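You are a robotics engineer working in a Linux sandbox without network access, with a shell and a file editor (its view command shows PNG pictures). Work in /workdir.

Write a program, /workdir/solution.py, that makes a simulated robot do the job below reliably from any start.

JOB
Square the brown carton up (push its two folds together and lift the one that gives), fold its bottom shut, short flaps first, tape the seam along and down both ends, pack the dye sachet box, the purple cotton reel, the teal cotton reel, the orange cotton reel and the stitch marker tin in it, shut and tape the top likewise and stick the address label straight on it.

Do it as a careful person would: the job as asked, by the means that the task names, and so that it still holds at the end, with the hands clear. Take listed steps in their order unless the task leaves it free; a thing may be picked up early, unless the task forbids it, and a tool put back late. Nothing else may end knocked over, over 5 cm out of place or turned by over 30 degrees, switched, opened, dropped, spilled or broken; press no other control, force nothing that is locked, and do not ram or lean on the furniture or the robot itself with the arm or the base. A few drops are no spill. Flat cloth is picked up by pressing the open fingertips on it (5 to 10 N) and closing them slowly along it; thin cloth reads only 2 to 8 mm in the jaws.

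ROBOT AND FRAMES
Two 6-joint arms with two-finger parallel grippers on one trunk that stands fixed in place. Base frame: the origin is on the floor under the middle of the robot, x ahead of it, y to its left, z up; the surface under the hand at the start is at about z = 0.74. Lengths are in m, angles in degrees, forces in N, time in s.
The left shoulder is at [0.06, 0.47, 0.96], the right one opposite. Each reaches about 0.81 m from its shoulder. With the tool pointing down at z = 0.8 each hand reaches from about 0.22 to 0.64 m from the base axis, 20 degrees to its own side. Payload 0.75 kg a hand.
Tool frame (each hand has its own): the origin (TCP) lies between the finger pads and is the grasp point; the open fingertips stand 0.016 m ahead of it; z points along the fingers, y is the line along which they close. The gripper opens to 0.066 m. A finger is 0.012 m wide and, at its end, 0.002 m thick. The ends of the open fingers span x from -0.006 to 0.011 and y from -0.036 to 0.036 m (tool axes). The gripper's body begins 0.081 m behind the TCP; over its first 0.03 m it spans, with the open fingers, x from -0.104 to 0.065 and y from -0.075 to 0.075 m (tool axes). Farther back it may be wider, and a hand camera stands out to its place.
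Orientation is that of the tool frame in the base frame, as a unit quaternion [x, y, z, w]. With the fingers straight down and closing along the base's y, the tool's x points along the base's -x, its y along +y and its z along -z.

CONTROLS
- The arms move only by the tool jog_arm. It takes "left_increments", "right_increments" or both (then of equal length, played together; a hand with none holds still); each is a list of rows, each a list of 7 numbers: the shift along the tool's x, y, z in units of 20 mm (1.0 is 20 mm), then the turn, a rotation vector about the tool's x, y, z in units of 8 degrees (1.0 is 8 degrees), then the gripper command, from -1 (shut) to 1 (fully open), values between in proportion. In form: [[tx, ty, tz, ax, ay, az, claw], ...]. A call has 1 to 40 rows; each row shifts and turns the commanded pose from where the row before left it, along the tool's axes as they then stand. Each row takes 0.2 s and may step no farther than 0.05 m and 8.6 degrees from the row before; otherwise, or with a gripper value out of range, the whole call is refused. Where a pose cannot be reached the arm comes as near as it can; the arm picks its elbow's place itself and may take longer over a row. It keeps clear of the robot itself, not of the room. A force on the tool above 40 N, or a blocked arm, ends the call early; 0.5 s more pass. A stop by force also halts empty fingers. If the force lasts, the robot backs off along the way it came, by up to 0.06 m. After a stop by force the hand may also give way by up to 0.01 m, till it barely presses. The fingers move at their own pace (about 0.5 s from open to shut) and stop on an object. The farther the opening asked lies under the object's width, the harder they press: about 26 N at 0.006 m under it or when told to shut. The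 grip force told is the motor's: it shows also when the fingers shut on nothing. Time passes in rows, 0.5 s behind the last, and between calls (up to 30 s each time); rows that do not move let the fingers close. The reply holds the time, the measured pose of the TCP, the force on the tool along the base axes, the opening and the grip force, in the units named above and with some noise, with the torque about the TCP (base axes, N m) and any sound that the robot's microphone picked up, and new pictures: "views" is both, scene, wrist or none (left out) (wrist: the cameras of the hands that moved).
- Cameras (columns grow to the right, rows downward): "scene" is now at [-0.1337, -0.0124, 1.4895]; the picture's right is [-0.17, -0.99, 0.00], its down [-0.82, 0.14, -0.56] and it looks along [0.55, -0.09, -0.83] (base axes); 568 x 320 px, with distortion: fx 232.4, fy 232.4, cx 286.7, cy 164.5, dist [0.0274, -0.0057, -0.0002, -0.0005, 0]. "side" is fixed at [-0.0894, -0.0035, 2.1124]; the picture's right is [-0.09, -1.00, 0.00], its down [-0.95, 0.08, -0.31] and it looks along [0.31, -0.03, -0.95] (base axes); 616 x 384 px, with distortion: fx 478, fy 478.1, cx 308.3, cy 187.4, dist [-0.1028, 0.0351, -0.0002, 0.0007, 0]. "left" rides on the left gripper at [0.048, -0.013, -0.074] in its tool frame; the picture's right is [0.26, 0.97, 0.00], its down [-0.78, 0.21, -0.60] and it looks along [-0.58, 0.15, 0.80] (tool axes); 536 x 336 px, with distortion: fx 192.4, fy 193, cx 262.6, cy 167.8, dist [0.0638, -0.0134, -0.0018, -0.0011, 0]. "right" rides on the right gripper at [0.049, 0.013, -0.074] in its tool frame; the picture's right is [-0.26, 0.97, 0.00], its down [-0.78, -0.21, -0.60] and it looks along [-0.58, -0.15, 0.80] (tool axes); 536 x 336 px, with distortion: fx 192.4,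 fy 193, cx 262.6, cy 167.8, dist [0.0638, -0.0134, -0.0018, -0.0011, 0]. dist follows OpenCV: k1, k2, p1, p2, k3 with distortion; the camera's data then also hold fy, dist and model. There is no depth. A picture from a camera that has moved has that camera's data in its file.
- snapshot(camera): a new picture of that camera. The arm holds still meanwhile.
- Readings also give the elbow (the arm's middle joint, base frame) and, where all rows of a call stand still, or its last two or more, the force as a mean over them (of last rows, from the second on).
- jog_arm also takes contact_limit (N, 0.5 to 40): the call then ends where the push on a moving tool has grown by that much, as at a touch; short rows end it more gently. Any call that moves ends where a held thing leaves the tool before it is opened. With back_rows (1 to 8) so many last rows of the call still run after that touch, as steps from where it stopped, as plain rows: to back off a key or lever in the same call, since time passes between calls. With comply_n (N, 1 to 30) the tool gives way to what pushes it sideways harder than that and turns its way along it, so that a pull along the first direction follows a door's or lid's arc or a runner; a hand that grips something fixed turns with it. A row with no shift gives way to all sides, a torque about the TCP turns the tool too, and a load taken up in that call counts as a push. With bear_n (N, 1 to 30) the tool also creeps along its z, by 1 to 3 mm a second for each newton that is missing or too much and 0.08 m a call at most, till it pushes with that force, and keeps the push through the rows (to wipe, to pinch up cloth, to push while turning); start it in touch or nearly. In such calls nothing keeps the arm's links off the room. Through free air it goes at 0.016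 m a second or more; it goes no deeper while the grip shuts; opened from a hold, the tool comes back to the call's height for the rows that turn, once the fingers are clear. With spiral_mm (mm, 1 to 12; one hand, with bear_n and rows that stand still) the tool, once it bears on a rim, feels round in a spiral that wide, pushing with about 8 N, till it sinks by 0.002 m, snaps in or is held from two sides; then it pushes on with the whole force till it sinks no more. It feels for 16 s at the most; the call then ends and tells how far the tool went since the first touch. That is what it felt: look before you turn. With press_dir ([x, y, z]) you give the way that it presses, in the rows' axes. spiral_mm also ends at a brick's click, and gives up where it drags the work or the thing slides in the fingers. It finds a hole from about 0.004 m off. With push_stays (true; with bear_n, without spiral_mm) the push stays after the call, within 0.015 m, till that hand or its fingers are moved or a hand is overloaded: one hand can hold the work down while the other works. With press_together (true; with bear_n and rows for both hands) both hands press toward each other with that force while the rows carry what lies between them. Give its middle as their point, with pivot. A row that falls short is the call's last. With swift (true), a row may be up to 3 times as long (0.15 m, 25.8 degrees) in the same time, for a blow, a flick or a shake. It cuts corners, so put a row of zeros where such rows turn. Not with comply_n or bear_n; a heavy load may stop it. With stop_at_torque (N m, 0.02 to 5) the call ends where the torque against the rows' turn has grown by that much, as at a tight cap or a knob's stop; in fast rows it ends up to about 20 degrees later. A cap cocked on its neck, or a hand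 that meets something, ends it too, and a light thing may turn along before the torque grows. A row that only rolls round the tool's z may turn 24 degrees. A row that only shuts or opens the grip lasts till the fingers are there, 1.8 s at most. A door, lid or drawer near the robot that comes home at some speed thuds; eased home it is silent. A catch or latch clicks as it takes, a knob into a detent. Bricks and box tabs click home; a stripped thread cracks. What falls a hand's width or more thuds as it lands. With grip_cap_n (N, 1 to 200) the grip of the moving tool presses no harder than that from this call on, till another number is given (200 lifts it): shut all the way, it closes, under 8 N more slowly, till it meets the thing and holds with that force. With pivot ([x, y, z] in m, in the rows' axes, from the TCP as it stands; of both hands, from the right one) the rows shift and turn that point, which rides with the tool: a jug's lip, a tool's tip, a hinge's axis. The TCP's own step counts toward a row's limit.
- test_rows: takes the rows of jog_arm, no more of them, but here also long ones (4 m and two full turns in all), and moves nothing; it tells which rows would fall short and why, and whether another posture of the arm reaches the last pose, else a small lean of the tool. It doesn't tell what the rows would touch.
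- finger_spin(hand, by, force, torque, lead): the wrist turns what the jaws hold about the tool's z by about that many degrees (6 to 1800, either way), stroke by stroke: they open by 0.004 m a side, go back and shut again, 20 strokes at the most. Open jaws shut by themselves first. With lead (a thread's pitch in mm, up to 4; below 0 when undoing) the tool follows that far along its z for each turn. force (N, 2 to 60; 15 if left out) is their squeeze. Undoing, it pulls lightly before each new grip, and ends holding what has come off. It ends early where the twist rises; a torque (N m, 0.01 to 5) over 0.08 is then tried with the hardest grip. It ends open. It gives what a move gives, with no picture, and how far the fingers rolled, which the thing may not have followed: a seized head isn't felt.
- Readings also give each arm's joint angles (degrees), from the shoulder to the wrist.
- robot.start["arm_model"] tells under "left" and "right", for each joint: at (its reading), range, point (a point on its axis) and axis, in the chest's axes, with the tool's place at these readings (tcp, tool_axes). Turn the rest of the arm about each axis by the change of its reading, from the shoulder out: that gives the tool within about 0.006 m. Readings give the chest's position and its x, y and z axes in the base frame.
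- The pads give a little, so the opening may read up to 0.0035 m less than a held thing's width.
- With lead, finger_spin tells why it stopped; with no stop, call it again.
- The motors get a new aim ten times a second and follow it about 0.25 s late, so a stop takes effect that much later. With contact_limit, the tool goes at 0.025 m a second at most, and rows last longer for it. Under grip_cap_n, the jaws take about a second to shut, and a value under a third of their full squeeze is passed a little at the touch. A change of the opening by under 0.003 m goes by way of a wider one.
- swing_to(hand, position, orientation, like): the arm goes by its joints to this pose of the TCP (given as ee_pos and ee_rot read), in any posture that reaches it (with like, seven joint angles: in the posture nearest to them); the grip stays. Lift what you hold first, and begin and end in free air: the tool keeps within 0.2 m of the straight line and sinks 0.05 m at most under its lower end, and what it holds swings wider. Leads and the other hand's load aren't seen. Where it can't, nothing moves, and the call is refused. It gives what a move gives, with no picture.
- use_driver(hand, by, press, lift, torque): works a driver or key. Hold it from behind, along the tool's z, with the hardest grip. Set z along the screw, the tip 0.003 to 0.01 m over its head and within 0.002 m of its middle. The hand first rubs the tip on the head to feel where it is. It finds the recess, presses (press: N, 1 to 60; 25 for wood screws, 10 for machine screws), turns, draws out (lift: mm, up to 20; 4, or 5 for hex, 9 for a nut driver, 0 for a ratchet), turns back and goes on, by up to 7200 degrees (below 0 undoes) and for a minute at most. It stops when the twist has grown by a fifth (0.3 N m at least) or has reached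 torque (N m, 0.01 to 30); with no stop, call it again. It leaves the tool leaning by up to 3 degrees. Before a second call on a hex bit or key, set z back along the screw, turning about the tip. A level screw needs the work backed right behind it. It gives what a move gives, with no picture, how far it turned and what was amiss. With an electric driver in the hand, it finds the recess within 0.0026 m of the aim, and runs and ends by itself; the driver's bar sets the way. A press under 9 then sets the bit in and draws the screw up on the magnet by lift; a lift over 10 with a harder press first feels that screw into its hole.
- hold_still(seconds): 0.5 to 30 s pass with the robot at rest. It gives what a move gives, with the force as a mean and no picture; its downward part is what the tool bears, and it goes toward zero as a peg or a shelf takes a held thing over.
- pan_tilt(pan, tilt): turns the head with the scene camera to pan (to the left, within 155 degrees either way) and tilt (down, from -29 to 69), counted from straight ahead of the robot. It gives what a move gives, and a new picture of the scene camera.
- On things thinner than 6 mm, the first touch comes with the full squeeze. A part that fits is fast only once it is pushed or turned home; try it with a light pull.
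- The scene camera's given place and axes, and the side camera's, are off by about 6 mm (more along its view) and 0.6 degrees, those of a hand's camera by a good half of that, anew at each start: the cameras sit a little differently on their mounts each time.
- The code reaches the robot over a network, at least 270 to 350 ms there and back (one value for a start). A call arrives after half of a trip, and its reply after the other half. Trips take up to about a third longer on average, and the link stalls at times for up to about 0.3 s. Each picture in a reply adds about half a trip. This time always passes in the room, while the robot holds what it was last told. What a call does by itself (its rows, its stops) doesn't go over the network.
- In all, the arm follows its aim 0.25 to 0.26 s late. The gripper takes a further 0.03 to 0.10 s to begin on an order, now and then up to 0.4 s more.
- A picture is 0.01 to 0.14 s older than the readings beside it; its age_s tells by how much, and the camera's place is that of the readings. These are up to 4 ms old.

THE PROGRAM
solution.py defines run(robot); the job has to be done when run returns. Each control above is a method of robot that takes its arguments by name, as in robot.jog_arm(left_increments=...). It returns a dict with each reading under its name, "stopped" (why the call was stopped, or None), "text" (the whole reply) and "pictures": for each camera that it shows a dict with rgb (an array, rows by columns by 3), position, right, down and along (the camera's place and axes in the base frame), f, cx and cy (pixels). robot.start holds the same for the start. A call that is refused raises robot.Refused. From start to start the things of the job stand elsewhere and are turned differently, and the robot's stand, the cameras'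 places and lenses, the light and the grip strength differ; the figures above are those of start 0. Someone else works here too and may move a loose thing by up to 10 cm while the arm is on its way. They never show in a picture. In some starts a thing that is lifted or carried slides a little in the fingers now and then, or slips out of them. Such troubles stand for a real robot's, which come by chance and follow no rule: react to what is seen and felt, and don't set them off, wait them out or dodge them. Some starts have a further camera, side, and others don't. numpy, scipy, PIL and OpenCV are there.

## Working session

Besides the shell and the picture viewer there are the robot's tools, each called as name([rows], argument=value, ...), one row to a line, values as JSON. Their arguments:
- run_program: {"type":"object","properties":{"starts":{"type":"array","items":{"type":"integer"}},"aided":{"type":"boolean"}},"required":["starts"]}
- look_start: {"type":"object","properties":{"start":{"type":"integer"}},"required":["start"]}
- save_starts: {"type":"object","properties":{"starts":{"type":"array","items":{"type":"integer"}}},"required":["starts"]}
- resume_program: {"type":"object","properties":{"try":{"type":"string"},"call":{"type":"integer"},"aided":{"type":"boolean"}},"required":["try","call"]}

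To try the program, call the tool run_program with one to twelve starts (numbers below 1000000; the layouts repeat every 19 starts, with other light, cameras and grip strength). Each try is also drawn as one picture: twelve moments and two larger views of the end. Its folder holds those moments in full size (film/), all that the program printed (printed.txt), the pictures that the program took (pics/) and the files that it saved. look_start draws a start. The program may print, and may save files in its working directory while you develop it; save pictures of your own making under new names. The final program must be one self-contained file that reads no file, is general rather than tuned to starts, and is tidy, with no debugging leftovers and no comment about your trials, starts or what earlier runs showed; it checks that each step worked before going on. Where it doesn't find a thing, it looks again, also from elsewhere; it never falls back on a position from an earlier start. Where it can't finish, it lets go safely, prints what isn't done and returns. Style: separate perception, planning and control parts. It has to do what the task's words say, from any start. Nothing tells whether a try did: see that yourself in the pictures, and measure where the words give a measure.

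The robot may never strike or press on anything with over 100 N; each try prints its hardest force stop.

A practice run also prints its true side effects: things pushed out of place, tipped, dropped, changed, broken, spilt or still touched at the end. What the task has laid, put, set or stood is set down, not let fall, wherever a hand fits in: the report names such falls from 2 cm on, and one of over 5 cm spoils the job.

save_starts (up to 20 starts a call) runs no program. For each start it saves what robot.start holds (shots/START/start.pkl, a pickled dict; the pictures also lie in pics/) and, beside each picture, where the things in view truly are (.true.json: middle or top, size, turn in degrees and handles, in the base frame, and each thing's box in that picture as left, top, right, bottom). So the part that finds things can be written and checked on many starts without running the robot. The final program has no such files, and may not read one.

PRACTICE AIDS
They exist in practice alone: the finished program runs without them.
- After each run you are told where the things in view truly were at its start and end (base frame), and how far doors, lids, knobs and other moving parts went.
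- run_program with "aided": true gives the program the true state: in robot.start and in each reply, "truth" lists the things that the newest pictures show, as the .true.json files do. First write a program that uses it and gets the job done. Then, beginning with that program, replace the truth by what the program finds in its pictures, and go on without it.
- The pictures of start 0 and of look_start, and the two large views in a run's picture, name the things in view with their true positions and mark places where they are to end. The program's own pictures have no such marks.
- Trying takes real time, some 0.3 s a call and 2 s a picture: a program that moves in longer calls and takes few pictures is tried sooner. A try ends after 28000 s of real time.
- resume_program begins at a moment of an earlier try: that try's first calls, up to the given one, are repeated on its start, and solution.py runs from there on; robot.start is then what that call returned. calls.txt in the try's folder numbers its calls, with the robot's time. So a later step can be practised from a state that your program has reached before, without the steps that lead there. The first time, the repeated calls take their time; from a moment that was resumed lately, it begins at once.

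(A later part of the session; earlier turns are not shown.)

```bash
cd /workdir; cat dev/src/3_planning.py | tail -n +421
```

```text
    return [floor @ placed(x, across, z, yaw) @ item_grip(name, tilt)
            for x, z in ((min(along, -0.02), WALL + FLAP + 0.012), (along, height + 0.06), (along, height))]


# ---- Taping --------------------------------------------------------------------------
# The right hand draws the gun from the carton's +x end to its -x end.

GUN_WEIGHT, GUN_CENTRE = 4.5, np.array([0.03, 0.0, 0.0])


def handle_grip(slant):
    """The TCP's pose in the gun's frame, the fingers slanted towards the roller."""
    return aimed((-0.055, GUN_HANDLE[1], -0.008), sin(slant) * X - cos(slant) * Z, X)


# Lifted, the gun sinks in the fingers until its handle lies against the hand.
HANGING_GRIP = handle_grip(49)


def gun_grasp(place, obstacles):
    """The TCP's pose on the lying gun that is nearest to the hanging grip."""
    for slant, askew in sorted(grid((44, 35, 25, 15, 5), (0, -5, 5, -10, 10, -14, 14)), key=lambda pair: 2 * abs(pair[1]) - pair[0]):
        grip = handle_grip(slant)
        pose = place @ shift(z=GUN_SIZE[2] / 2) @ placed(*origin(grip), askew) @ shift(*-origin(grip)) @ grip
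        if path_margin("right", between(shift(z=0.17) @ pose, pose, 8)) > 3 and clearance(arm_points("right", joints_for("right", pose), hand_points()), obstacles) > 0.012:
            return pose
    raise Unreachable("the right hand cannot grasp the tape gun")


def gun_view(place, grasp):
    """Where the hand's camera has the gun in view before it is taken."""
    return shift(*0.04 * place[:3, 0] + 0.15 * Z) @ grasp


def gun_load(grip):
    def drum(centre, radius, half, count):
        return np.array([centre + (radius * cos(angle), radius * sin(angle), side)
                         for angle in np.arange(count) * 360 / count for side in (-half, half)])

    outline = np.vstack([grid((-0.15, -0.1), (-0.028, -0.006), (-0.016, 0.016)), drum(GUN_HUB, ROLL_RADIUS, 0.025, 12),
                         drum(GUN_ROLLER, ROLLER_RADIUS, 0.028, 6), [(0.09, -0.052, -0.029)]])
    return Load(GUN_WEIGHT, apply(inverse(grip), GUN_CENTRE), apply(inverse(grip), outline))


def roller_goal(rim, grip, along, height, lean, push=(0.0, 0.0), aside=0.0):
    """The roller's axle across the seam; the handle leans forward from upright; push is along and up."""
    gun = aimed((along, aside, height), -Y, sin(lean) * X - cos(lean) * Z) @ shift(*-GUN_ROLLER)
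    return Goal(gun @ grip, np.array([push[0], 0, push[1]]), apply(inverse(grip), GUN_ROLLER)).within(rim)


def roller_goals(rim, grip, stages):
    return [roller_goal(rim, grip, *stage) for stage in stages]


TAPE_BESIDE = (0.12, 0.03, 0, (0, 0), -0.16)
TAPE_READY = [(0.145, -0.01, 0, (0, 0), -0.11), (0.145, -0.035, -2)]
TAPE_FAR_WALL = [(0.135, -0.045, -4), (0.128, -0.045, -4, (-9, 0)), (0.128, 0.0, -4, (-9, 0))]
TAPE_FAR_HALF = [(0.127, 0.012, -2, (-5, 0)), (0.122, 0.022, 2, (-1, 0)), (0.104, 0.02, 6), (0.102, 0.015, 8, (-1, -10)),
                 (0.06, 0.015, 14, (-1, -10)), (0.0, 0.015, 16, (-1, -10))]
TAPE_NEAR_HALF = [(-0.115, 0.015, 20, (-1, -10)), (-0.14, 0.012, 26, (0, -3))]
TAPE_NEAR_WALL = [(-0.145, 0.005, 47), (-0.138, 0.0, 54), (-0.128, 0.0, 57, (9, -1)), (-0.128, -0.04, 57, (9, 0))]
TAPE_CUT = [(-0.126, -0.048, 38, (12, 0))]
TAPE_LEAVE = [(-0.135, -0.05, 40), (-0.15, -0.04, 40), (-0.15, 0.05, 35)]


def seam_hold(rim, along=-0.075):
    """Holds both long flaps down near the end where the tape finishes."""
    return [press_goal(rim, np.array([along, 0, height]), X, 45, force)
            for height, force in ((0.1, 0), (0.06, 0), (0.0, 16))]


def side_hold(rim):
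    """Holds the carton beside the gun's way."""
    return [press_goal(rim, np.array([-0.01, aside, height]), -Y, 50, force)
            for aside, height, force in ((0.09, 0.05, 0), (0.06, 0.015, 0), (0.06, 0.0, 20))]


# ---- The label -----------------------------------------------------------------------
# Its frame has x from the end that stands out of the feeder to the other end.

LABEL_ON_RIM = shift(y=0.03)
PINCHED = 0.014 - LABEL_LENGTH / 2
LABEL_DROOP = 15


def label_goals(frame, askew, stages):
    """The left hand's fingers above one another; a stage gives their tips' place along and above the label, their pitch and the opening."""
    return [Goal(shift(along, 0, height) @ turn(Z, askew) @ fingertips((0, 0, 0), cos(pitch) * X - sin(pitch) * Z, -Y), opening=opening).within(frame)
            for along, height, pitch, opening in stages]


LABEL_APPROACH = [(PINCHED - 0.04, 0.06, 19, 0.02), (PINCHED - 0.03, 0, 19, 0.02)]
LABEL_PINCH = [(PINCHED, 0, 19, 0.02)] + [(PINCHED, 0, 19, 0.0)] * 4
LABEL_PEEL = [(PINCHED - 0.005, 0.02, 19, 0.0), (PINCHED - 0.01, 0.05, 19, 0.0), (PINCHED - 0.03, 0.11, 15, 0.0)]
LABEL_ARRIVE = [(-0.034, 0.1, 15, 0.0), (-0.034, 0.06, 15, 0.0)]
LABEL_LAY = [(-0.034, 0.044, 15, 0.0), (-0.039, 0.03, 17, 0.0), (-0.0425, 0.016, 21, 0.0), (PINCHED, 0.007, 26, 0.0)]
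LABEL_LEAVE = [(PINCHED, 0.01, 26, 0.008)] * 3 + [(-0.072, 0.012, 31, 0.008), (-0.085, 0.03, 34, 0.008), (-0.09, 0.07, 30, 0.008)]
LABEL_LOAD = Load(0.0, np.zeros(3), grid((-0.038, 0.038), (0, 0.03), (0.06, 0.11)))


def held_label(frame, stage):
    """Where the label hangs while the hand is at a stage."""
    along, height, pitch, _ = stage
    return frame @ shift(along, 0, height) @ turn(Y, pitch + LABEL_DROOP) @ shift(-PINCHED)


def smoothing_goals(side, frame, stages):
    """A hand's fingertips side by side on the label; a stage gives their place towards the hand's end, their height and their force."""
    end, lean = -OUTWARD[side], {"left": 45, "right": 36}[side]
    return [replace(press_goal(frame, np.array([end * along, 0, height]), -end * X, lean, force), opening=0.045)
            for along, height, force in stages]


SMOOTH_READY = [(0.11, 0.07, 0)]
SMOOTH_DOWN = [(0.018, 0.06, 0), (0.018, 0.012, 0)]
SMOOTH_TOUCH, SMOOTH_HOLD = [(0.018, 0, 0)], [(0.018, 0, 18)]
SMOOTH_RUB = [(0.018, 0, 6), (0.059, 0, 6), (0.059, 0.012, 0), (0.018, 0.012, 0)]


# ---- Choosing the places of the work -------------------------------------------------

@dataclass(frozen=True)
class Sweep:
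    """What some work needs round its place: the hands' poses, and points that hands, gun and carton pass through."""
    paths: list
    points: np.ndarray

    @classmethod
    def of(cls, cartons, *works, held=()):
        """Each work is a path of goals for one hand or both; held lists the points of what the right one holds in the last."""
        paths, points = [], [place_points(carton.panels(), *edge_points(carton.panels(), 0.02)[:2]) for carton in cartons]
        for work in works:
            for side, goals in work.items():
                paths.append((side, [goal.pose for goal in goals]))
                for row in straight_rows({side: goals[0]}, {side: goals}, (0.03, 12))[side]:
                    points.append(apply(row.pose, hand_points(row.opening or 0.0)))
                    if work is works[-1] and len(held):
                        points.append(apply(row.pose, held))
        points = np.vstack(points)
        return cls(paths, points[np.unique(np.round(points / 0.012), axis=0, return_index=True)[1]])

    def margin(self, place):
        return min(path_margin(side, [place @ pose for pose in poses]) for side, poses in self.paths)

    def room(self, place, obstacles):
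        return clearance(apply(place, self.points), obstacles)


@cache
def squaring_sweep():
    bed = np.eye(4)
    tube = lying_carton(bed, 87)
    return Sweep.of([lying_carton(bed, skew) for skew in (FLAT_SKEW, 45, 87)],
                    fold_goals(bed, sum(unfolding(FLAT_SKEW), []) + FOLD_LEAVE),
                    wall_goals(standing_up(tube, tube)[0]))


def on_table(upper, lower):
    """The standing carton, in the frame of its place."""
    carton = replace(standing_carton(np.eye(4), lower), upper=upper)
    return replace(carton, pose=shift(z=-TABLE) @ carton.pose)


@cache
def packing_sweep():
    tube, upright, spread = on_table((0,) * 4, (0,) * 4), on_table((0,) * 4, SHUT), on_table((-80, 0, -80, 0), SHUT)
    slots = [{"left": [Goal(pose) for pose in packing_way(upright, name)]} for name in ITEMS]
    return Sweep.of([tube, upright, spread], wall_goals(standing_up(tube, tube)[3]), wall_goals(turning_upright(upright, upright)[3]),
                    spreading_goals(upright.rim, sum(long_flap_spread(), [])), *slots,
                    *(short_flap_goals(sum(short_flap_fold(carton.rim), [])) for carton in (tube, upright)))


@cache
def taping_sweep(bottom_up):
    carton = on_table(SHUT, (0,) * 4 if bottom_up else SHUT)
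    rim = carton.rim
    works = [short_flap_goals(short_flap_carry(rim, rim)[1]), long_flap_goals(rim, sum(long_flap_fold(0 if bottom_up else SPREAD), [])),
             {"left": seam_hold(rim)}, {"left": side_hold(rim)}]
    if bottom_up:
        works.append(wall_goals(turning_upright(carton, carton)[0]))
    stages = [TAPE_BESIDE] + TAPE_READY + TAPE_FAR_WALL + TAPE_FAR_HALF + TAPE_NEAR_HALF + TAPE_NEAR_WALL + TAPE_CUT + TAPE_LEAVE
    return Sweep.of([carton], *works, {"right": roller_goals(rim, HANGING_GRIP, stages)}, held=gun_load(HANGING_GRIP).points)


@cache
def peeling_sweep(askew):
    return Sweep.of([], {"left": label_goals(shift(z=LABEL_HEIGHT - TABLE), askew, LABEL_APPROACH + LABEL_PINCH + LABEL_PEEL)})


@cache
def labelling_sweep(askew):
    carton = on_table(SHUT, SHUT)
    label = carton.rim @ LABEL_ON_RIM
    return Sweep.of([carton], {"left": label_goals(label, askew, LABEL_ARRIVE + LABEL_LAY + LABEL_LEAVE)},
                    {"left": smoothing_goals("left", label, SMOOTH_DOWN + SMOOTH_RUB)},
                    {"right": smoothing_goals("right", label, SMOOTH_READY + SMOOTH_DOWN + SMOOTH_RUB)})


def flat_outline(bed):
    return apply(bed, grid(np.linspace(0.001 - HALF_LENGTH, 2 * HALF_WIDTH + HALF_LENGTH, 20), np.linspace(-1, 1, 14) * (WALL / 2 + FLAP), (CARD,)))


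def footprint(place):
    return apply(place, grid(np.linspace(-1, 1, 12) * HALF_LENGTH, np.linspace(-1, 1, 9) * HALF_WIDTH, (0.02,)))


def overhang(place, table):
    return max(0.0, table.corners()[:, 0].min() - footprint(place)[:, 0].min())


def best_place(sweep, candidates, fixed, cost):
    """The place at the least cost among those that leave the joints and the sweep the most room."""
    def merit(place):
        ease = min(sweep.margin(place) / 6, 1)
        return -np.inf if ease < 0 else min(ease, sweep.room(place, fixed) / 0.018) - cost(place)
    best = max(candidates, key=merit)
    if sweep.margin(best) < 0:
        raise Unreachable("there is no place on the table where both arms can work")
    return best


def places_on(xs, ys, yaws):
    return [placed(x, y, TABLE, yaw) for x, y, yaw in grid(xs, ys, yaws)]


@dataclass(frozen=True)
class Stations:
    """Where the carton is squared, where it is stood and packed, and where its bottom and its top are taped."""
    bed: np.ndarray
    pack: np.ndarray
    bottom: np.ndarray
    top: np.ndarray

    def busy(self, bed=None):
        """The points near the table that the work passes through; bed is where the carton lies, if it still does."""
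        points = [apply(self.pack, packing_sweep().points), apply(self.bottom, taping_sweep(True).points)]
        points += [footprint(place) for place in between(self.pack, self.bottom, 6)]
        if bed is not None:
            points += [apply(self.bed, squaring_sweep().points), flat_outline(blend(bed, self.bed, 0.5)), flat_outline(self.bed)]
        points = np.vstack(points)
        return points[points[:, 2] < TABLE + REEL[2] + 0.015]


def choose_bed(bed, places):
    """Where the flat carton is best squared: where it lies, if that will do."""
    fixed = bulks(places, *ITEMS) + [BASE_PLATE]
    beds = [bed] + places_on(np.arange(0.315, 0.45, 0.01), np.arange(-0.19, 0.06, 0.02), (-90,))
    return best_place(squaring_sweep(), beds, fixed, lambda place: 0.45 * (place is not bed) + 0.5 * apart(place, bed)[0])


def choose_stations(bed, places, table):
    fixed = bulks(places, *ITEMS) + [BASE_PLATE]
    pack = best_place(packing_sweep(), places_on(np.arange(0.28, 0.345, 0.01), np.arange(-0.03, 0.025, 0.01), (-97, -90, -84)), fixed,
                      lambda place: 4 * overhang(place, table) + 2 * origin(place)[1])
    candidates = places_on(np.arange(0.31, 0.365, 0.005), np.arange(-0.115, -0.05, 0.01), (-42, -39, -36, -33))
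    bottom, top = (best_place(taping_sweep(bottom_up), candidates, fixed, lambda place: overhang(place, table) + origin(place)[1])
                   for bottom_up in (True, False))
    return Stations(choose_bed(bed, places), pack, bottom, top)


def choose_labelling(place, places, table):
    """How far askew the fingers take the label, and where the carton stands meanwhile: at its present place, if that will do."""
    fixed, feeder = bulks(places) + [BASE_PLATE], places["address label"]

    def merit(option):
        askew, spot = option
        peeling, labelling = peeling_sweep(askew), labelling_sweep(askew)
        ease = min(peeling.margin(feeder) / 6, peeling.room(feeder, [block(spot, (2 * HALF_LENGTH, 2 * HALF_WIDTH, WALL + 2 * CARD))]) / 0.02, 1)
        if ease > 0:
            ease = min(ease, labelling.margin(spot) / 6, labelling.room(spot, fixed) / 0.012)
        return ease - abs(askew) / 80 - 0.3 * (spot is not place) - 0.5 * apart(spot, place)[0] - 4 * overhang(spot, table)

    spots = [place] + places_on(np.arange(0.3, 0.39, 0.02), np.arange(-0.27, -0.06, 0.02), (heading(place),))
    return max(itertools.product(range(10, -41, -10), spots), key=merit)


# ---- Moving things out of the way ----------------------------------------------------

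TILTS = (0, -12, 12, -24, 24, -35, 35, -45, -6, 6, -18, 18, -30, 30, -40, 21, -21)
AMPLE = 2


@dataclass(frozen=True)
class Transfer:
    """A thing to be moved to a spot, by which hand at what tilt, and how easily it is taken."""
    name: str
    spot: np.ndarray
    side: str
    tilt: float
    ease: float


@dataclass(frozen=True)
class Clearing:
    """Plans where the things wait: out of the busy points, and where they can be taken for packing."""
    busy: np.ndarray
    table: Box
    carton: Box
    open_carton: Box

    def fine(self, name, places, ease=1.3):
        """Whether a thing can stay where it is."""
        packed = list(ITEMS)[:list(ITEMS).index(name) + 1]
        around = bulks(places, *packed) + [BASE_PLATE, self.open_carton]
        return (clearance(self.busy, bulk(name, places[name])) > 0.008
                and item_grasp("left", name, places[name], SLOTS[name][4], around)[1] >= ease)

    def spots(self, name, places, for_good):
        """Free places for a thing, those with room all round first; for good, they are clear of the work."""
        near, left = self.table.corners()[:, 0].min(), self.table.corners()[:, 1].max()
        others, spots = bulks(places, name) + [self.carton], []
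        best = np.array([0.35, 0.2 if for_good else 0.0, TABLE])
        for spot in places_on(np.arange(near + 0.015, 0.6, 0.015), np.arange(left - 0.03, best[1] - 0.2, -0.015), (0, 45, 90, 135) if name in TURNS else (0,)):
            outline = apply(spot, grid((-1, 0, 1), (-1, 0, 1), (0.1, 0.5)) * ITEMS[name] * (0.5, 0.5, 1))
            gaps = np.array([clearance(self.busy, bulk(name, spot)) - 0.018 if for_good else 1, clearance(outline, others) - 0.008,
                             left - outline[:, 1].max(), outline[:, 0].min() - near + 0.015])
            if gaps.min() > 0:
                spots.append((np.minimum(gaps, 0.022).sum() - 0.03 * length(origin(spot) - best), spot))
        return [spot for _, spot in sorted(spots, key=lambda entry: -entry[0])][:80]

    def transfer(self, side, name, places):
        """The left hand puts a thing where it is fine; the right one puts it where the left one can take it with ease."""
        around = bulks(places, name) + [BASE_PLATE, self.carton]
        eases = {}
        for tilt in TILTS:
            eases[tilt] = min(item_grasp(side, name, places[name], tilt, around)[1], AMPLE)
            if list(eases.values()).count(AMPLE) == 3:
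                break
        tilts = [tilt for tilt in sorted(eases, key=lambda tilt: -eases[tilt]) if eases[tilt] > 0][:3]
        good = [other for other in ITEMS if other in places and other != name and self.fine(other, places)]

        def serves(spot):
            after = {**places, name: spot}
            if side == "right":
                return item_grasp("left", name, spot, 0, around)[1] >= AMPLE
            return all(self.fine(other, after) for other in [name] + good if length(origin(after[other]) - origin(spot)) < 0.16)

        for spot in filter(serves, self.spots(name, places, side == "left") if tilts else []):
            for tilt in tilts:
                if item_grasp(side, name, spot, tilt, around)[1] >= 1.2:
                    return Transfer(name, spot, side, tilt, eases[tilt])
        return None

    def next_transfer(self, places):
        """The thing to move next; None if none need or can be moved."""
        misplaced = [name for name in ITEMS if name in places and not self.fine(name, places, 0.8)]
        options = {}
        for name in misplaced:
            options["left", name] = self.transfer("left", name, places)
            if options["left", name] and options["left", name].ease >= AMPLE:
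                return options["left", name]
        if max((option.ease for option in options.values() if option), default=0) < 1.3:
            for name in misplaced:
                around = bulks(places, name) + [BASE_PLATE, self.carton]
                if all(item_grasp("left", name, places[name], tilt, around)[1] < 1.3 for tilt in TILTS):
                    options["right", name] = self.transfer("right", name, places)
        return max(filter(None, options.values()), key=lambda option: option.ease, default=None)
```

```bash
cd /workdir; cat dev/src/4_control.py; cat dev/harness.py
```

```text
# ======================================================================================
# Control
# ======================================================================================

# The joints are soft: degrees by which they give way under the arm's own weight, under
# friction, and for each newton metre that the tool exerts.
SAG = np.array([0.0, 1.68, 1.8, 5.9, 1.14, 0.0])
FRICTION = np.array([0.16, 0.21, 0.17, 0.17, 0.14, 0.12])
LOAD_FRICTION = np.array([0.0, 0.97, 0.71, 0.0, 1.3, 0.0])
SOFTNESS = np.array([0.74, 0.2, 0.2, 0.7, 0.3, 4.0])

ROW_SHIFT, ROW_TURN, CALL_ROWS = 0.02, 8.0, 40
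LONGEST_ROW = (0.048, 8.3)


def lever(axes, points, place, force):
    """The torque about each joint of a force at a place."""
    return np.sum(np.cross(place - points, force) * axes, axis=1)


class Hand:
    """One arm: where it is meant to be, and the command that brings its soft joints there.

    The offsets of its joints hold everywhere. The trim, found by its readings, and the bias,
    found by touch, hold for the work at hand.
    """

    def __init__(self, side):
        self.side = side
        self.offsets = np.zeros(6)
        self.goal = None
        self.joints = None
        self.commanded = None
        self.sense = np.zeros(6)
        self.trim = np.zeros(6)
        self.bias = np.zeros(3)
        self.load = None

    def yield_of(self, joints, goal):
        """Degrees by which each joint stays behind its command, and its band of friction."""
        pose, axes, points = chain(self.side, joints)
        weight = (1.155 * lever(axes, points, points[2], -Z) * (np.arange(6) < 2)
                  + 0.064 * lever(axes, points, points[3], -Z)
                  + lever(axes, points, points[3] + 0.1 * pose[:3, 2], -Z))
        torque = lever(axes, points, apply(pose, goal.contact), goal.push)
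        if self.load is not None:
            torque += lever(axes, points, apply(pose, self.load.centre), self.load.weight * Z)
        return SOFTNESS * torque - SAG * weight, FRICTION + LOAD_FRICTION * np.abs(weight)

    def command(self, goal):
        """Makes a goal the present one and returns the pose to command for it."""
        joints = joints_for(self.side, goal.pose)
        self.sense = np.clip(self.sense + 5 * (joints - self.joints), -1, 1)
        self.goal, self.joints = goal, joints
        behind, friction = self.yield_of(joints, goal)
        return shift(*self.bias) @ tool_pose(self.side, joints - self.offsets + behind + self.sense * friction + self.trim)


class Arms:
    """Moves both arms along paths of goals, given in true base coordinates."""

    def __init__(self, robot):
        self.robot = robot
        self.reading = robot.start
        self.hands = {side: Hand(side) for side in SIDES}
        self.sounds = []
        for side, hand in self.hands.items():
            hand.goal = Goal(self.pose(side), opening=FULL_OPENING)
            self._adopt_reading(side)

    # ---- Readings

    def read_pose(self, side):
        pose = shift(*self.reading[f"{side}_ee_pos"])
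        pose[:3, :3] = Rotation.from_quat(self.reading[f"{side}_ee_rot"]).as_matrix()
        return pose

    def pose(self, side):
        """Where the TCP truly is."""
        hand = self.hands[side]
        return shift(*-hand.bias) @ tool_pose(side, joints_for(side, self.read_pose(side)) + hand.offsets)

    def goal(self, side):
        return self.hands[side].goal

    def opening(self, side):
        return self.reading[f"{side}_opening"]

    def snapshot(self, camera):
        """A new picture, and the joint readings of the arm that carries its camera."""
        reply = self.robot.snapshot(camera=camera)
        joints = joints_for(camera, self.read_pose(camera)) if camera in SIDES else None
        return reply["pictures"][camera], joints

    # ---- Moves

    def turn_head(self, pan, tilt):
        self._call(self.robot.pan_tilt, pan=pan, tilt=tilt)

    def wait(self, seconds):
        self._call(self.robot.hold_still, seconds=seconds)

    def swing(self, side, pose):
        """Lets the robot find its own way through free air to a pose."""
        hand = self.hands[side]
        hand.joints, hand.sense, hand.trim = joints_for(side, pose), np.zeros(6), np.zeros(6)
        target = hand.command(Goal(pose, opening=hand.goal.opening))
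        self._call(self.robot.swing_to, hand=side, position=origin(target).tolist(),
                   orientation=Rotation.from_matrix(target[:3, :3]).as_quat().tolist(),
                   like=np.insert(hand.joints, 2, 0.0).tolist())
        hand.commanded = target

    def move(self, pace=BRISK, **paths):
        """Moves one hand or both in straight lines through the given goals or poses."""
        self._play(straight_rows({side: self.goal(side) for side in paths}, paths, pace))

    def travel(self, obstacles, **poses):
        """Moves one hand or both by their joints, round the obstacles and a hand that stays."""
        for side, hand in self.hands.items():
            if side in poses:
                hand.trim, hand.bias = np.zeros(6), np.zeros(3)
            else:
                obstacles = obstacles + hand_bulk(hand.goal.pose) + (hand.load.bulk(hand.goal.pose) if hand.load else [])
        self._play({side: joint_rows(side, self.goal(side), pose, obstacles, self.hands[side].load)
                    for side, pose in poses.items()})

    def grip(self, rows=4, **openings):
        self._play({side: [replace(self.goal(side), opening=opening)] * rows for side, opening in openings.items()})

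    def settle(self, *sides):
        """Trims the commands of hands in free air until they read as being at their goals."""
        for _ in range(3):
            off = [side for side in sides if apart(self.pose(side), self.goal(side).pose)[0] > 0.0025]
            if not off:
                return
            for side in off:
                hand = self.hands[side]
                error = np.clip(hand.joints - joints_for(side, self.pose(side)), -1.5, 1.5)
                hand.trim += error
                hand.sense = np.where(np.abs(error) > 0.12, np.sign(error), hand.sense)
            self._play({side: [self.goal(side)] * 2 for side in off})

    def touch(self, **goals):
        """Lowers the hands till they stop following, and takes their goals to be at that height."""
        for side in goals:
            self.hands[side].bias = 0.004 * Z
        self.move(GENTLE, **goals)
        free = list(goals)
        for _ in range(8):
            heights = {side: origin(self.read_pose(side))[2] for side in free}
            for side in free:
                self.hands[side].bias -= 0.0025 * Z
            self._play({side: [self.goal(side)] for side in free})
            free = [side for side in free if heights[side] - origin(self.read_pose(side))[2] > 0.001]
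            if not free:
                break
        else:
            raise Failure("the fingers did not meet what they were to touch")
        for side in goals:
            self.hands[side].bias += (origin(self.pose(side)) - origin(self.goal(side).pose))[2] * Z
        say("      touch", *(f"{side[0]} {1000 * self.hands[side].bias[2]:.1f}" for side in goals))  #DEV

    def _adopt_reading(self, side):
        """Takes the pose that a hand reads as its goal and command."""
        hand = self.hands[side]
        hand.bias = np.zeros(3)
        hand.goal = Goal(self.pose(side), opening=hand.goal.opening)
        hand.joints, hand.commanded = joints_for(side, hand.goal.pose), self.read_pose(side)
        hand.sense, hand.trim = np.zeros(6), np.zeros(6)

    def _call(self, control, **arguments):
        try:
            self.reading = control(**arguments)
        except self.robot.Refused as refusal:
            raise Unreachable(f"the robot refused a move ({refusal})") from refusal
        for line in self.reading["text"].splitlines():
            if line.startswith("heard:"):
                self.sounds += [sound.strip() for sound in line[len("heard:"):].split(",")]

    def _play(self, rows):
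        """Plays one goal per row for each hand, split further where the robot's limits ask for it."""
        for side, goals in rows.items():
            check_path(side, [goal.pose for goal in goals], self.hands[side].joints)
        increments = {side: [] for side in rows}
        for index in range(max(map(len, rows.values()))):
            goals = {side: path[min(index, len(path) - 1)] for side, path in rows.items()}
            spans = {side: (self.hands[side].commanded, self.hands[side].command(goal)) for side, goal in goals.items()}
            parts = int(max(np.max(np.divide(apart(*span), LONGEST_ROW)) for span in spans.values())) + 1
            for side, (start, end) in spans.items():
                stops = [blend(start, end, part / parts) for part in range(parts + 1)]
                for step in (inverse(a) @ b for a, b in itertools.pairwise(stops)):
                    claw = np.clip(2 * goals[side].opening / FULL_OPENING - 1, -1, 1)
                    increments[side].append([*origin(step) / ROW_SHIFT, *twist(step) / ROW_TURN, claw])
                self.hands[side].commanded = end
        for first in range(0, len(increments[next(iter(rows))]), CALL_ROWS):
            self._call(self.robot.jog_arm, **{f"{side}_increments": np.array(table[first:first + CALL_ROWS]).tolist()
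                                              for side, table in increments.items()})
            if self.reading["stopped"] or "out of reach" in self.reading["text"]:
                self._recover()

    def _recover(self):
        """After a move that ended early, makes both hands stay where they are."""
        reason = self.reading["stopped"] or "a pose was out of reach"
        for side in SIDES:
            self._adopt_reading(side)
        for side in SIDES:
            try:
                self.swing(side, self.goal(side).pose)
            except Unreachable:
                self._adopt_reading(side)
        raise Failure(reason.split(";")[0])


# ---- development harness (not part of the final program) ----
import pickle, base64, traceback, sys, time as _time, builtins
np.set_printoptions(precision=4, suppress=True, linewidth=220)
_LOG = open("log.txt", "w")
def say(*a):
    _LOG.write(" ".join(str(x) for x in a) + "\n"); _LOG.flush()
def _pack(o):
    if isinstance(o, (_Rec,)): return None
    if isinstance(o, dict): return {k: _pack(v) for k, v in o.items() if k != "pictures"}
    if isinstance(o, (list, tuple, set)): return type(o)(_pack(v) for v in o)
    if type(o).__name__ in globals() and hasattr(o, "__dict__"): return {"__c": type(o).__name__, "d": _pack(vars(o))}
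    return o
def _unpack(o):
    if isinstance(o, dict) and "__c" in o:
        x = object.__new__(globals()[o["__c"]]); x.__dict__.update(_unpack(o["d"])); return x
    if isinstance(o, dict): return {k: _unpack(v) for k, v in o.items()}
    if isinstance(o, (list, tuple, set)): return type(o)(_unpack(v) for v in o)
    return o
def _carton(T):
    o = [n[13:].replace(" flap", "").replace("bottom", "B").replace("top", "T").replace(" wall", "W").replace("front", "f").replace("back", "b").replace("left", "l").replace("right", "r").replace(" ", "") + "=%.0f" % t["now"] for n, t in T.items() if n.startswith("brown carton ") and "now" in t and abs(t["now"]) > 1.5]
    c, i = T.get("brown carton"), T.get("brown carton inside")
    return (f"in {i['top']} yaw {i['yaw']} " if i else "") + (f"tilt {c['tilt']} " if c else "") + " ".join(sorted(o))
class _Rec:
    def __init__(s, robot, n):
        s.robot, s.start, s.Refused, s.n, s.log, s.job, s.last = robot, robot.start, robot.Refused, n, [], None, robot.start
    def __getattr__(s, name):
        def call(**kw):
            if WATCH and name == "jog_arm": kw.setdefault("views", WATCH)
            s.n += 1
            try: r = getattr(s.robot, name)(**kw)
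            except s.Refused as e: say(s.n, "REFUSED", name, e); raise
            s.last = r
            f = sys._getframe(1); where = []
            while f and len(where) < 2:
                if not f.f_code.co_qualname.startswith(("Arms", "run", "_", "<")) and "<" not in f.f_code.co_name: where.append(f"{f.f_code.co_name}:{f.f_lineno}")
                f = f.f_back
            pics = {c: dict(p, rgb=cv2.imencode(".png", p["rgb"])[1].tobytes()) for c, p in (r.get("pictures") or {}).items()}
            job = s.job
            s.log.append(dict(n=s.n, name=name, where=where, r={k: v for k, v in r.items() if k != "pictures"}, pics=pics,
                              cal=job and _pack(job.calibration), goal=job and {h: _pack(job.arms.goal(h)) for h in SIDES}))
            if ("survey" in str(where) or where[0].startswith("travel") or name == "snapshot" and not WATCH) and not r.get("stopped") and "out of reach" not in r["text"]: return r
            line = f"{s.n} t{r.get('time_s',0):.0f} {where[0] if where else ''} {name[:4]}"
            if name == "snapshot": line += " " + kw["camera"]
            for h in SIDES:
                if job and (h + "_increments" in kw or kw.get("hand") == h):
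                    job.arms.reading = r; p, g = job.arms.pose(h), job.arms.goal(h).pose
                    line += f" | {h[0]} {np.round(origin(p), 3)} e{np.round((origin(p) - origin(g)) * 1000).astype(int)} r{apart(p, g)[1]:.1f}"
                    if job.arms.goal(h).push.any(): line += f" F{np.round(r[h + '_wrist_force']).astype(int)} T{length(r[h + '_wrist_torque']):.2f}"
                    if job.arms.goal(h).opening < 0.065: line += f" o{r[h + '_opening']:.4f}"
            say(line)
            for l in r["text"].split("\n"):
                if not l.startswith(("time_s", "left_", "right_", "chest", "head", "left joints", "right joints", "stops so")) and l.strip() and l not in ("stopped: None", "taken"): say("    TEXT", l[:200])
            T = {t["name"]: t for t in r.get("truth", [])}
            if pics and T and "survey" not in str(where) and _carton(T) not in ("", getattr(s, "_said", None)): s._said = _carton(T); say("      TRUE", s._said)
            return r
        call.__name__ = name
        return call
def print(*a):
    say("PRINT", *a); builtins.print(*a)
def run(robot):
    state = _unpack(pickle.loads(base64.b64decode(STATE))) if STATE else None
    rec = _Rec(robot, state["n"] if state else 0); marks = {}
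    if state:
        job = state["job"]; job.arms.robot = rec; job.arms.reading = robot.start
        for k, v in vars(Job(rec)).items(): job.__dict__.setdefault(k, v)
    else: job = Job(rec)
    rec.job = job
    try:
        for k, (name, step) in enumerate(job.steps() + [("end", lambda: None)]):
            if state and k < state["k"]: continue
            marks[k] = dict(k=k, n=rec.n, name=name, job=_pack(job))
            if k >= STOP: break
            say(f"== {k} {name} (call {rec.n})"); job.persist(step, TRIES)
        if "extra" in globals():
            extra(job); marks[99] = dict(k=99, n=rec.n, name="extra", job=_pack(job))
    except Exception as e:
        say("EXC", type(e).__name__, str(e)[:130], "@", " ".join(f"{x.name}:{x.lineno}" for x in traceback.extract_tb(e.__traceback__)[2:]))
    finally:
        pickle.dump(dict(log=rec.log, marks=marks, job=_pack(job)), open("log.pkl", "wb"))
def gun_state(job):
    if not job.arms.robot.start.get("truth"): return say("   >>", job.arms.sounds)
    job.look("right"); g = {t["name"]: t for t in job.arms.robot.last.get("truth", [])}.get("red tape gun")
    if not g: return say("   >>", job.arms.sounds)
    d = np.array(g["handles"][0]) - g["centre"]; G0 = job.arms.pose("right") @ inverse(job.gun_grip)
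    def res(x):
        G = spin(x) @ G0
        return np.r_[(G[:3, :3] @ [-0.0934, -0.017, 0] - d) * 1000, np.degrees(np.arccos(np.clip(G[2, 2], -1, 1))) - g["tilt"], wrap(heading(G) - g["yaw"]) * np.hypot(G[0, 0], G[1, 0]) * 0.5]
    G = spin(least_squares(res, np.zeros(3) + 0.1).x) @ G0; G[:3, 3] = np.array(g["centre"])
    i = {t["name"]: t for t in job.arms.robot.last.get("truth", [])}.get("brown carton inside")
    L = inverse(job.carton.rim) @ G; B = inverse(job.carton.rim) @ G0
    say("   >> roller", np.round(apply(L, GUN_ROLLER) * 1000).astype(int), "believed", np.round(apply(B, GUN_ROLLER) * 1000).astype(int), "lean %.0f" % np.degrees(np.arctan2(L[0, 0], -L[2, 0])), job.arms.sounds)
```

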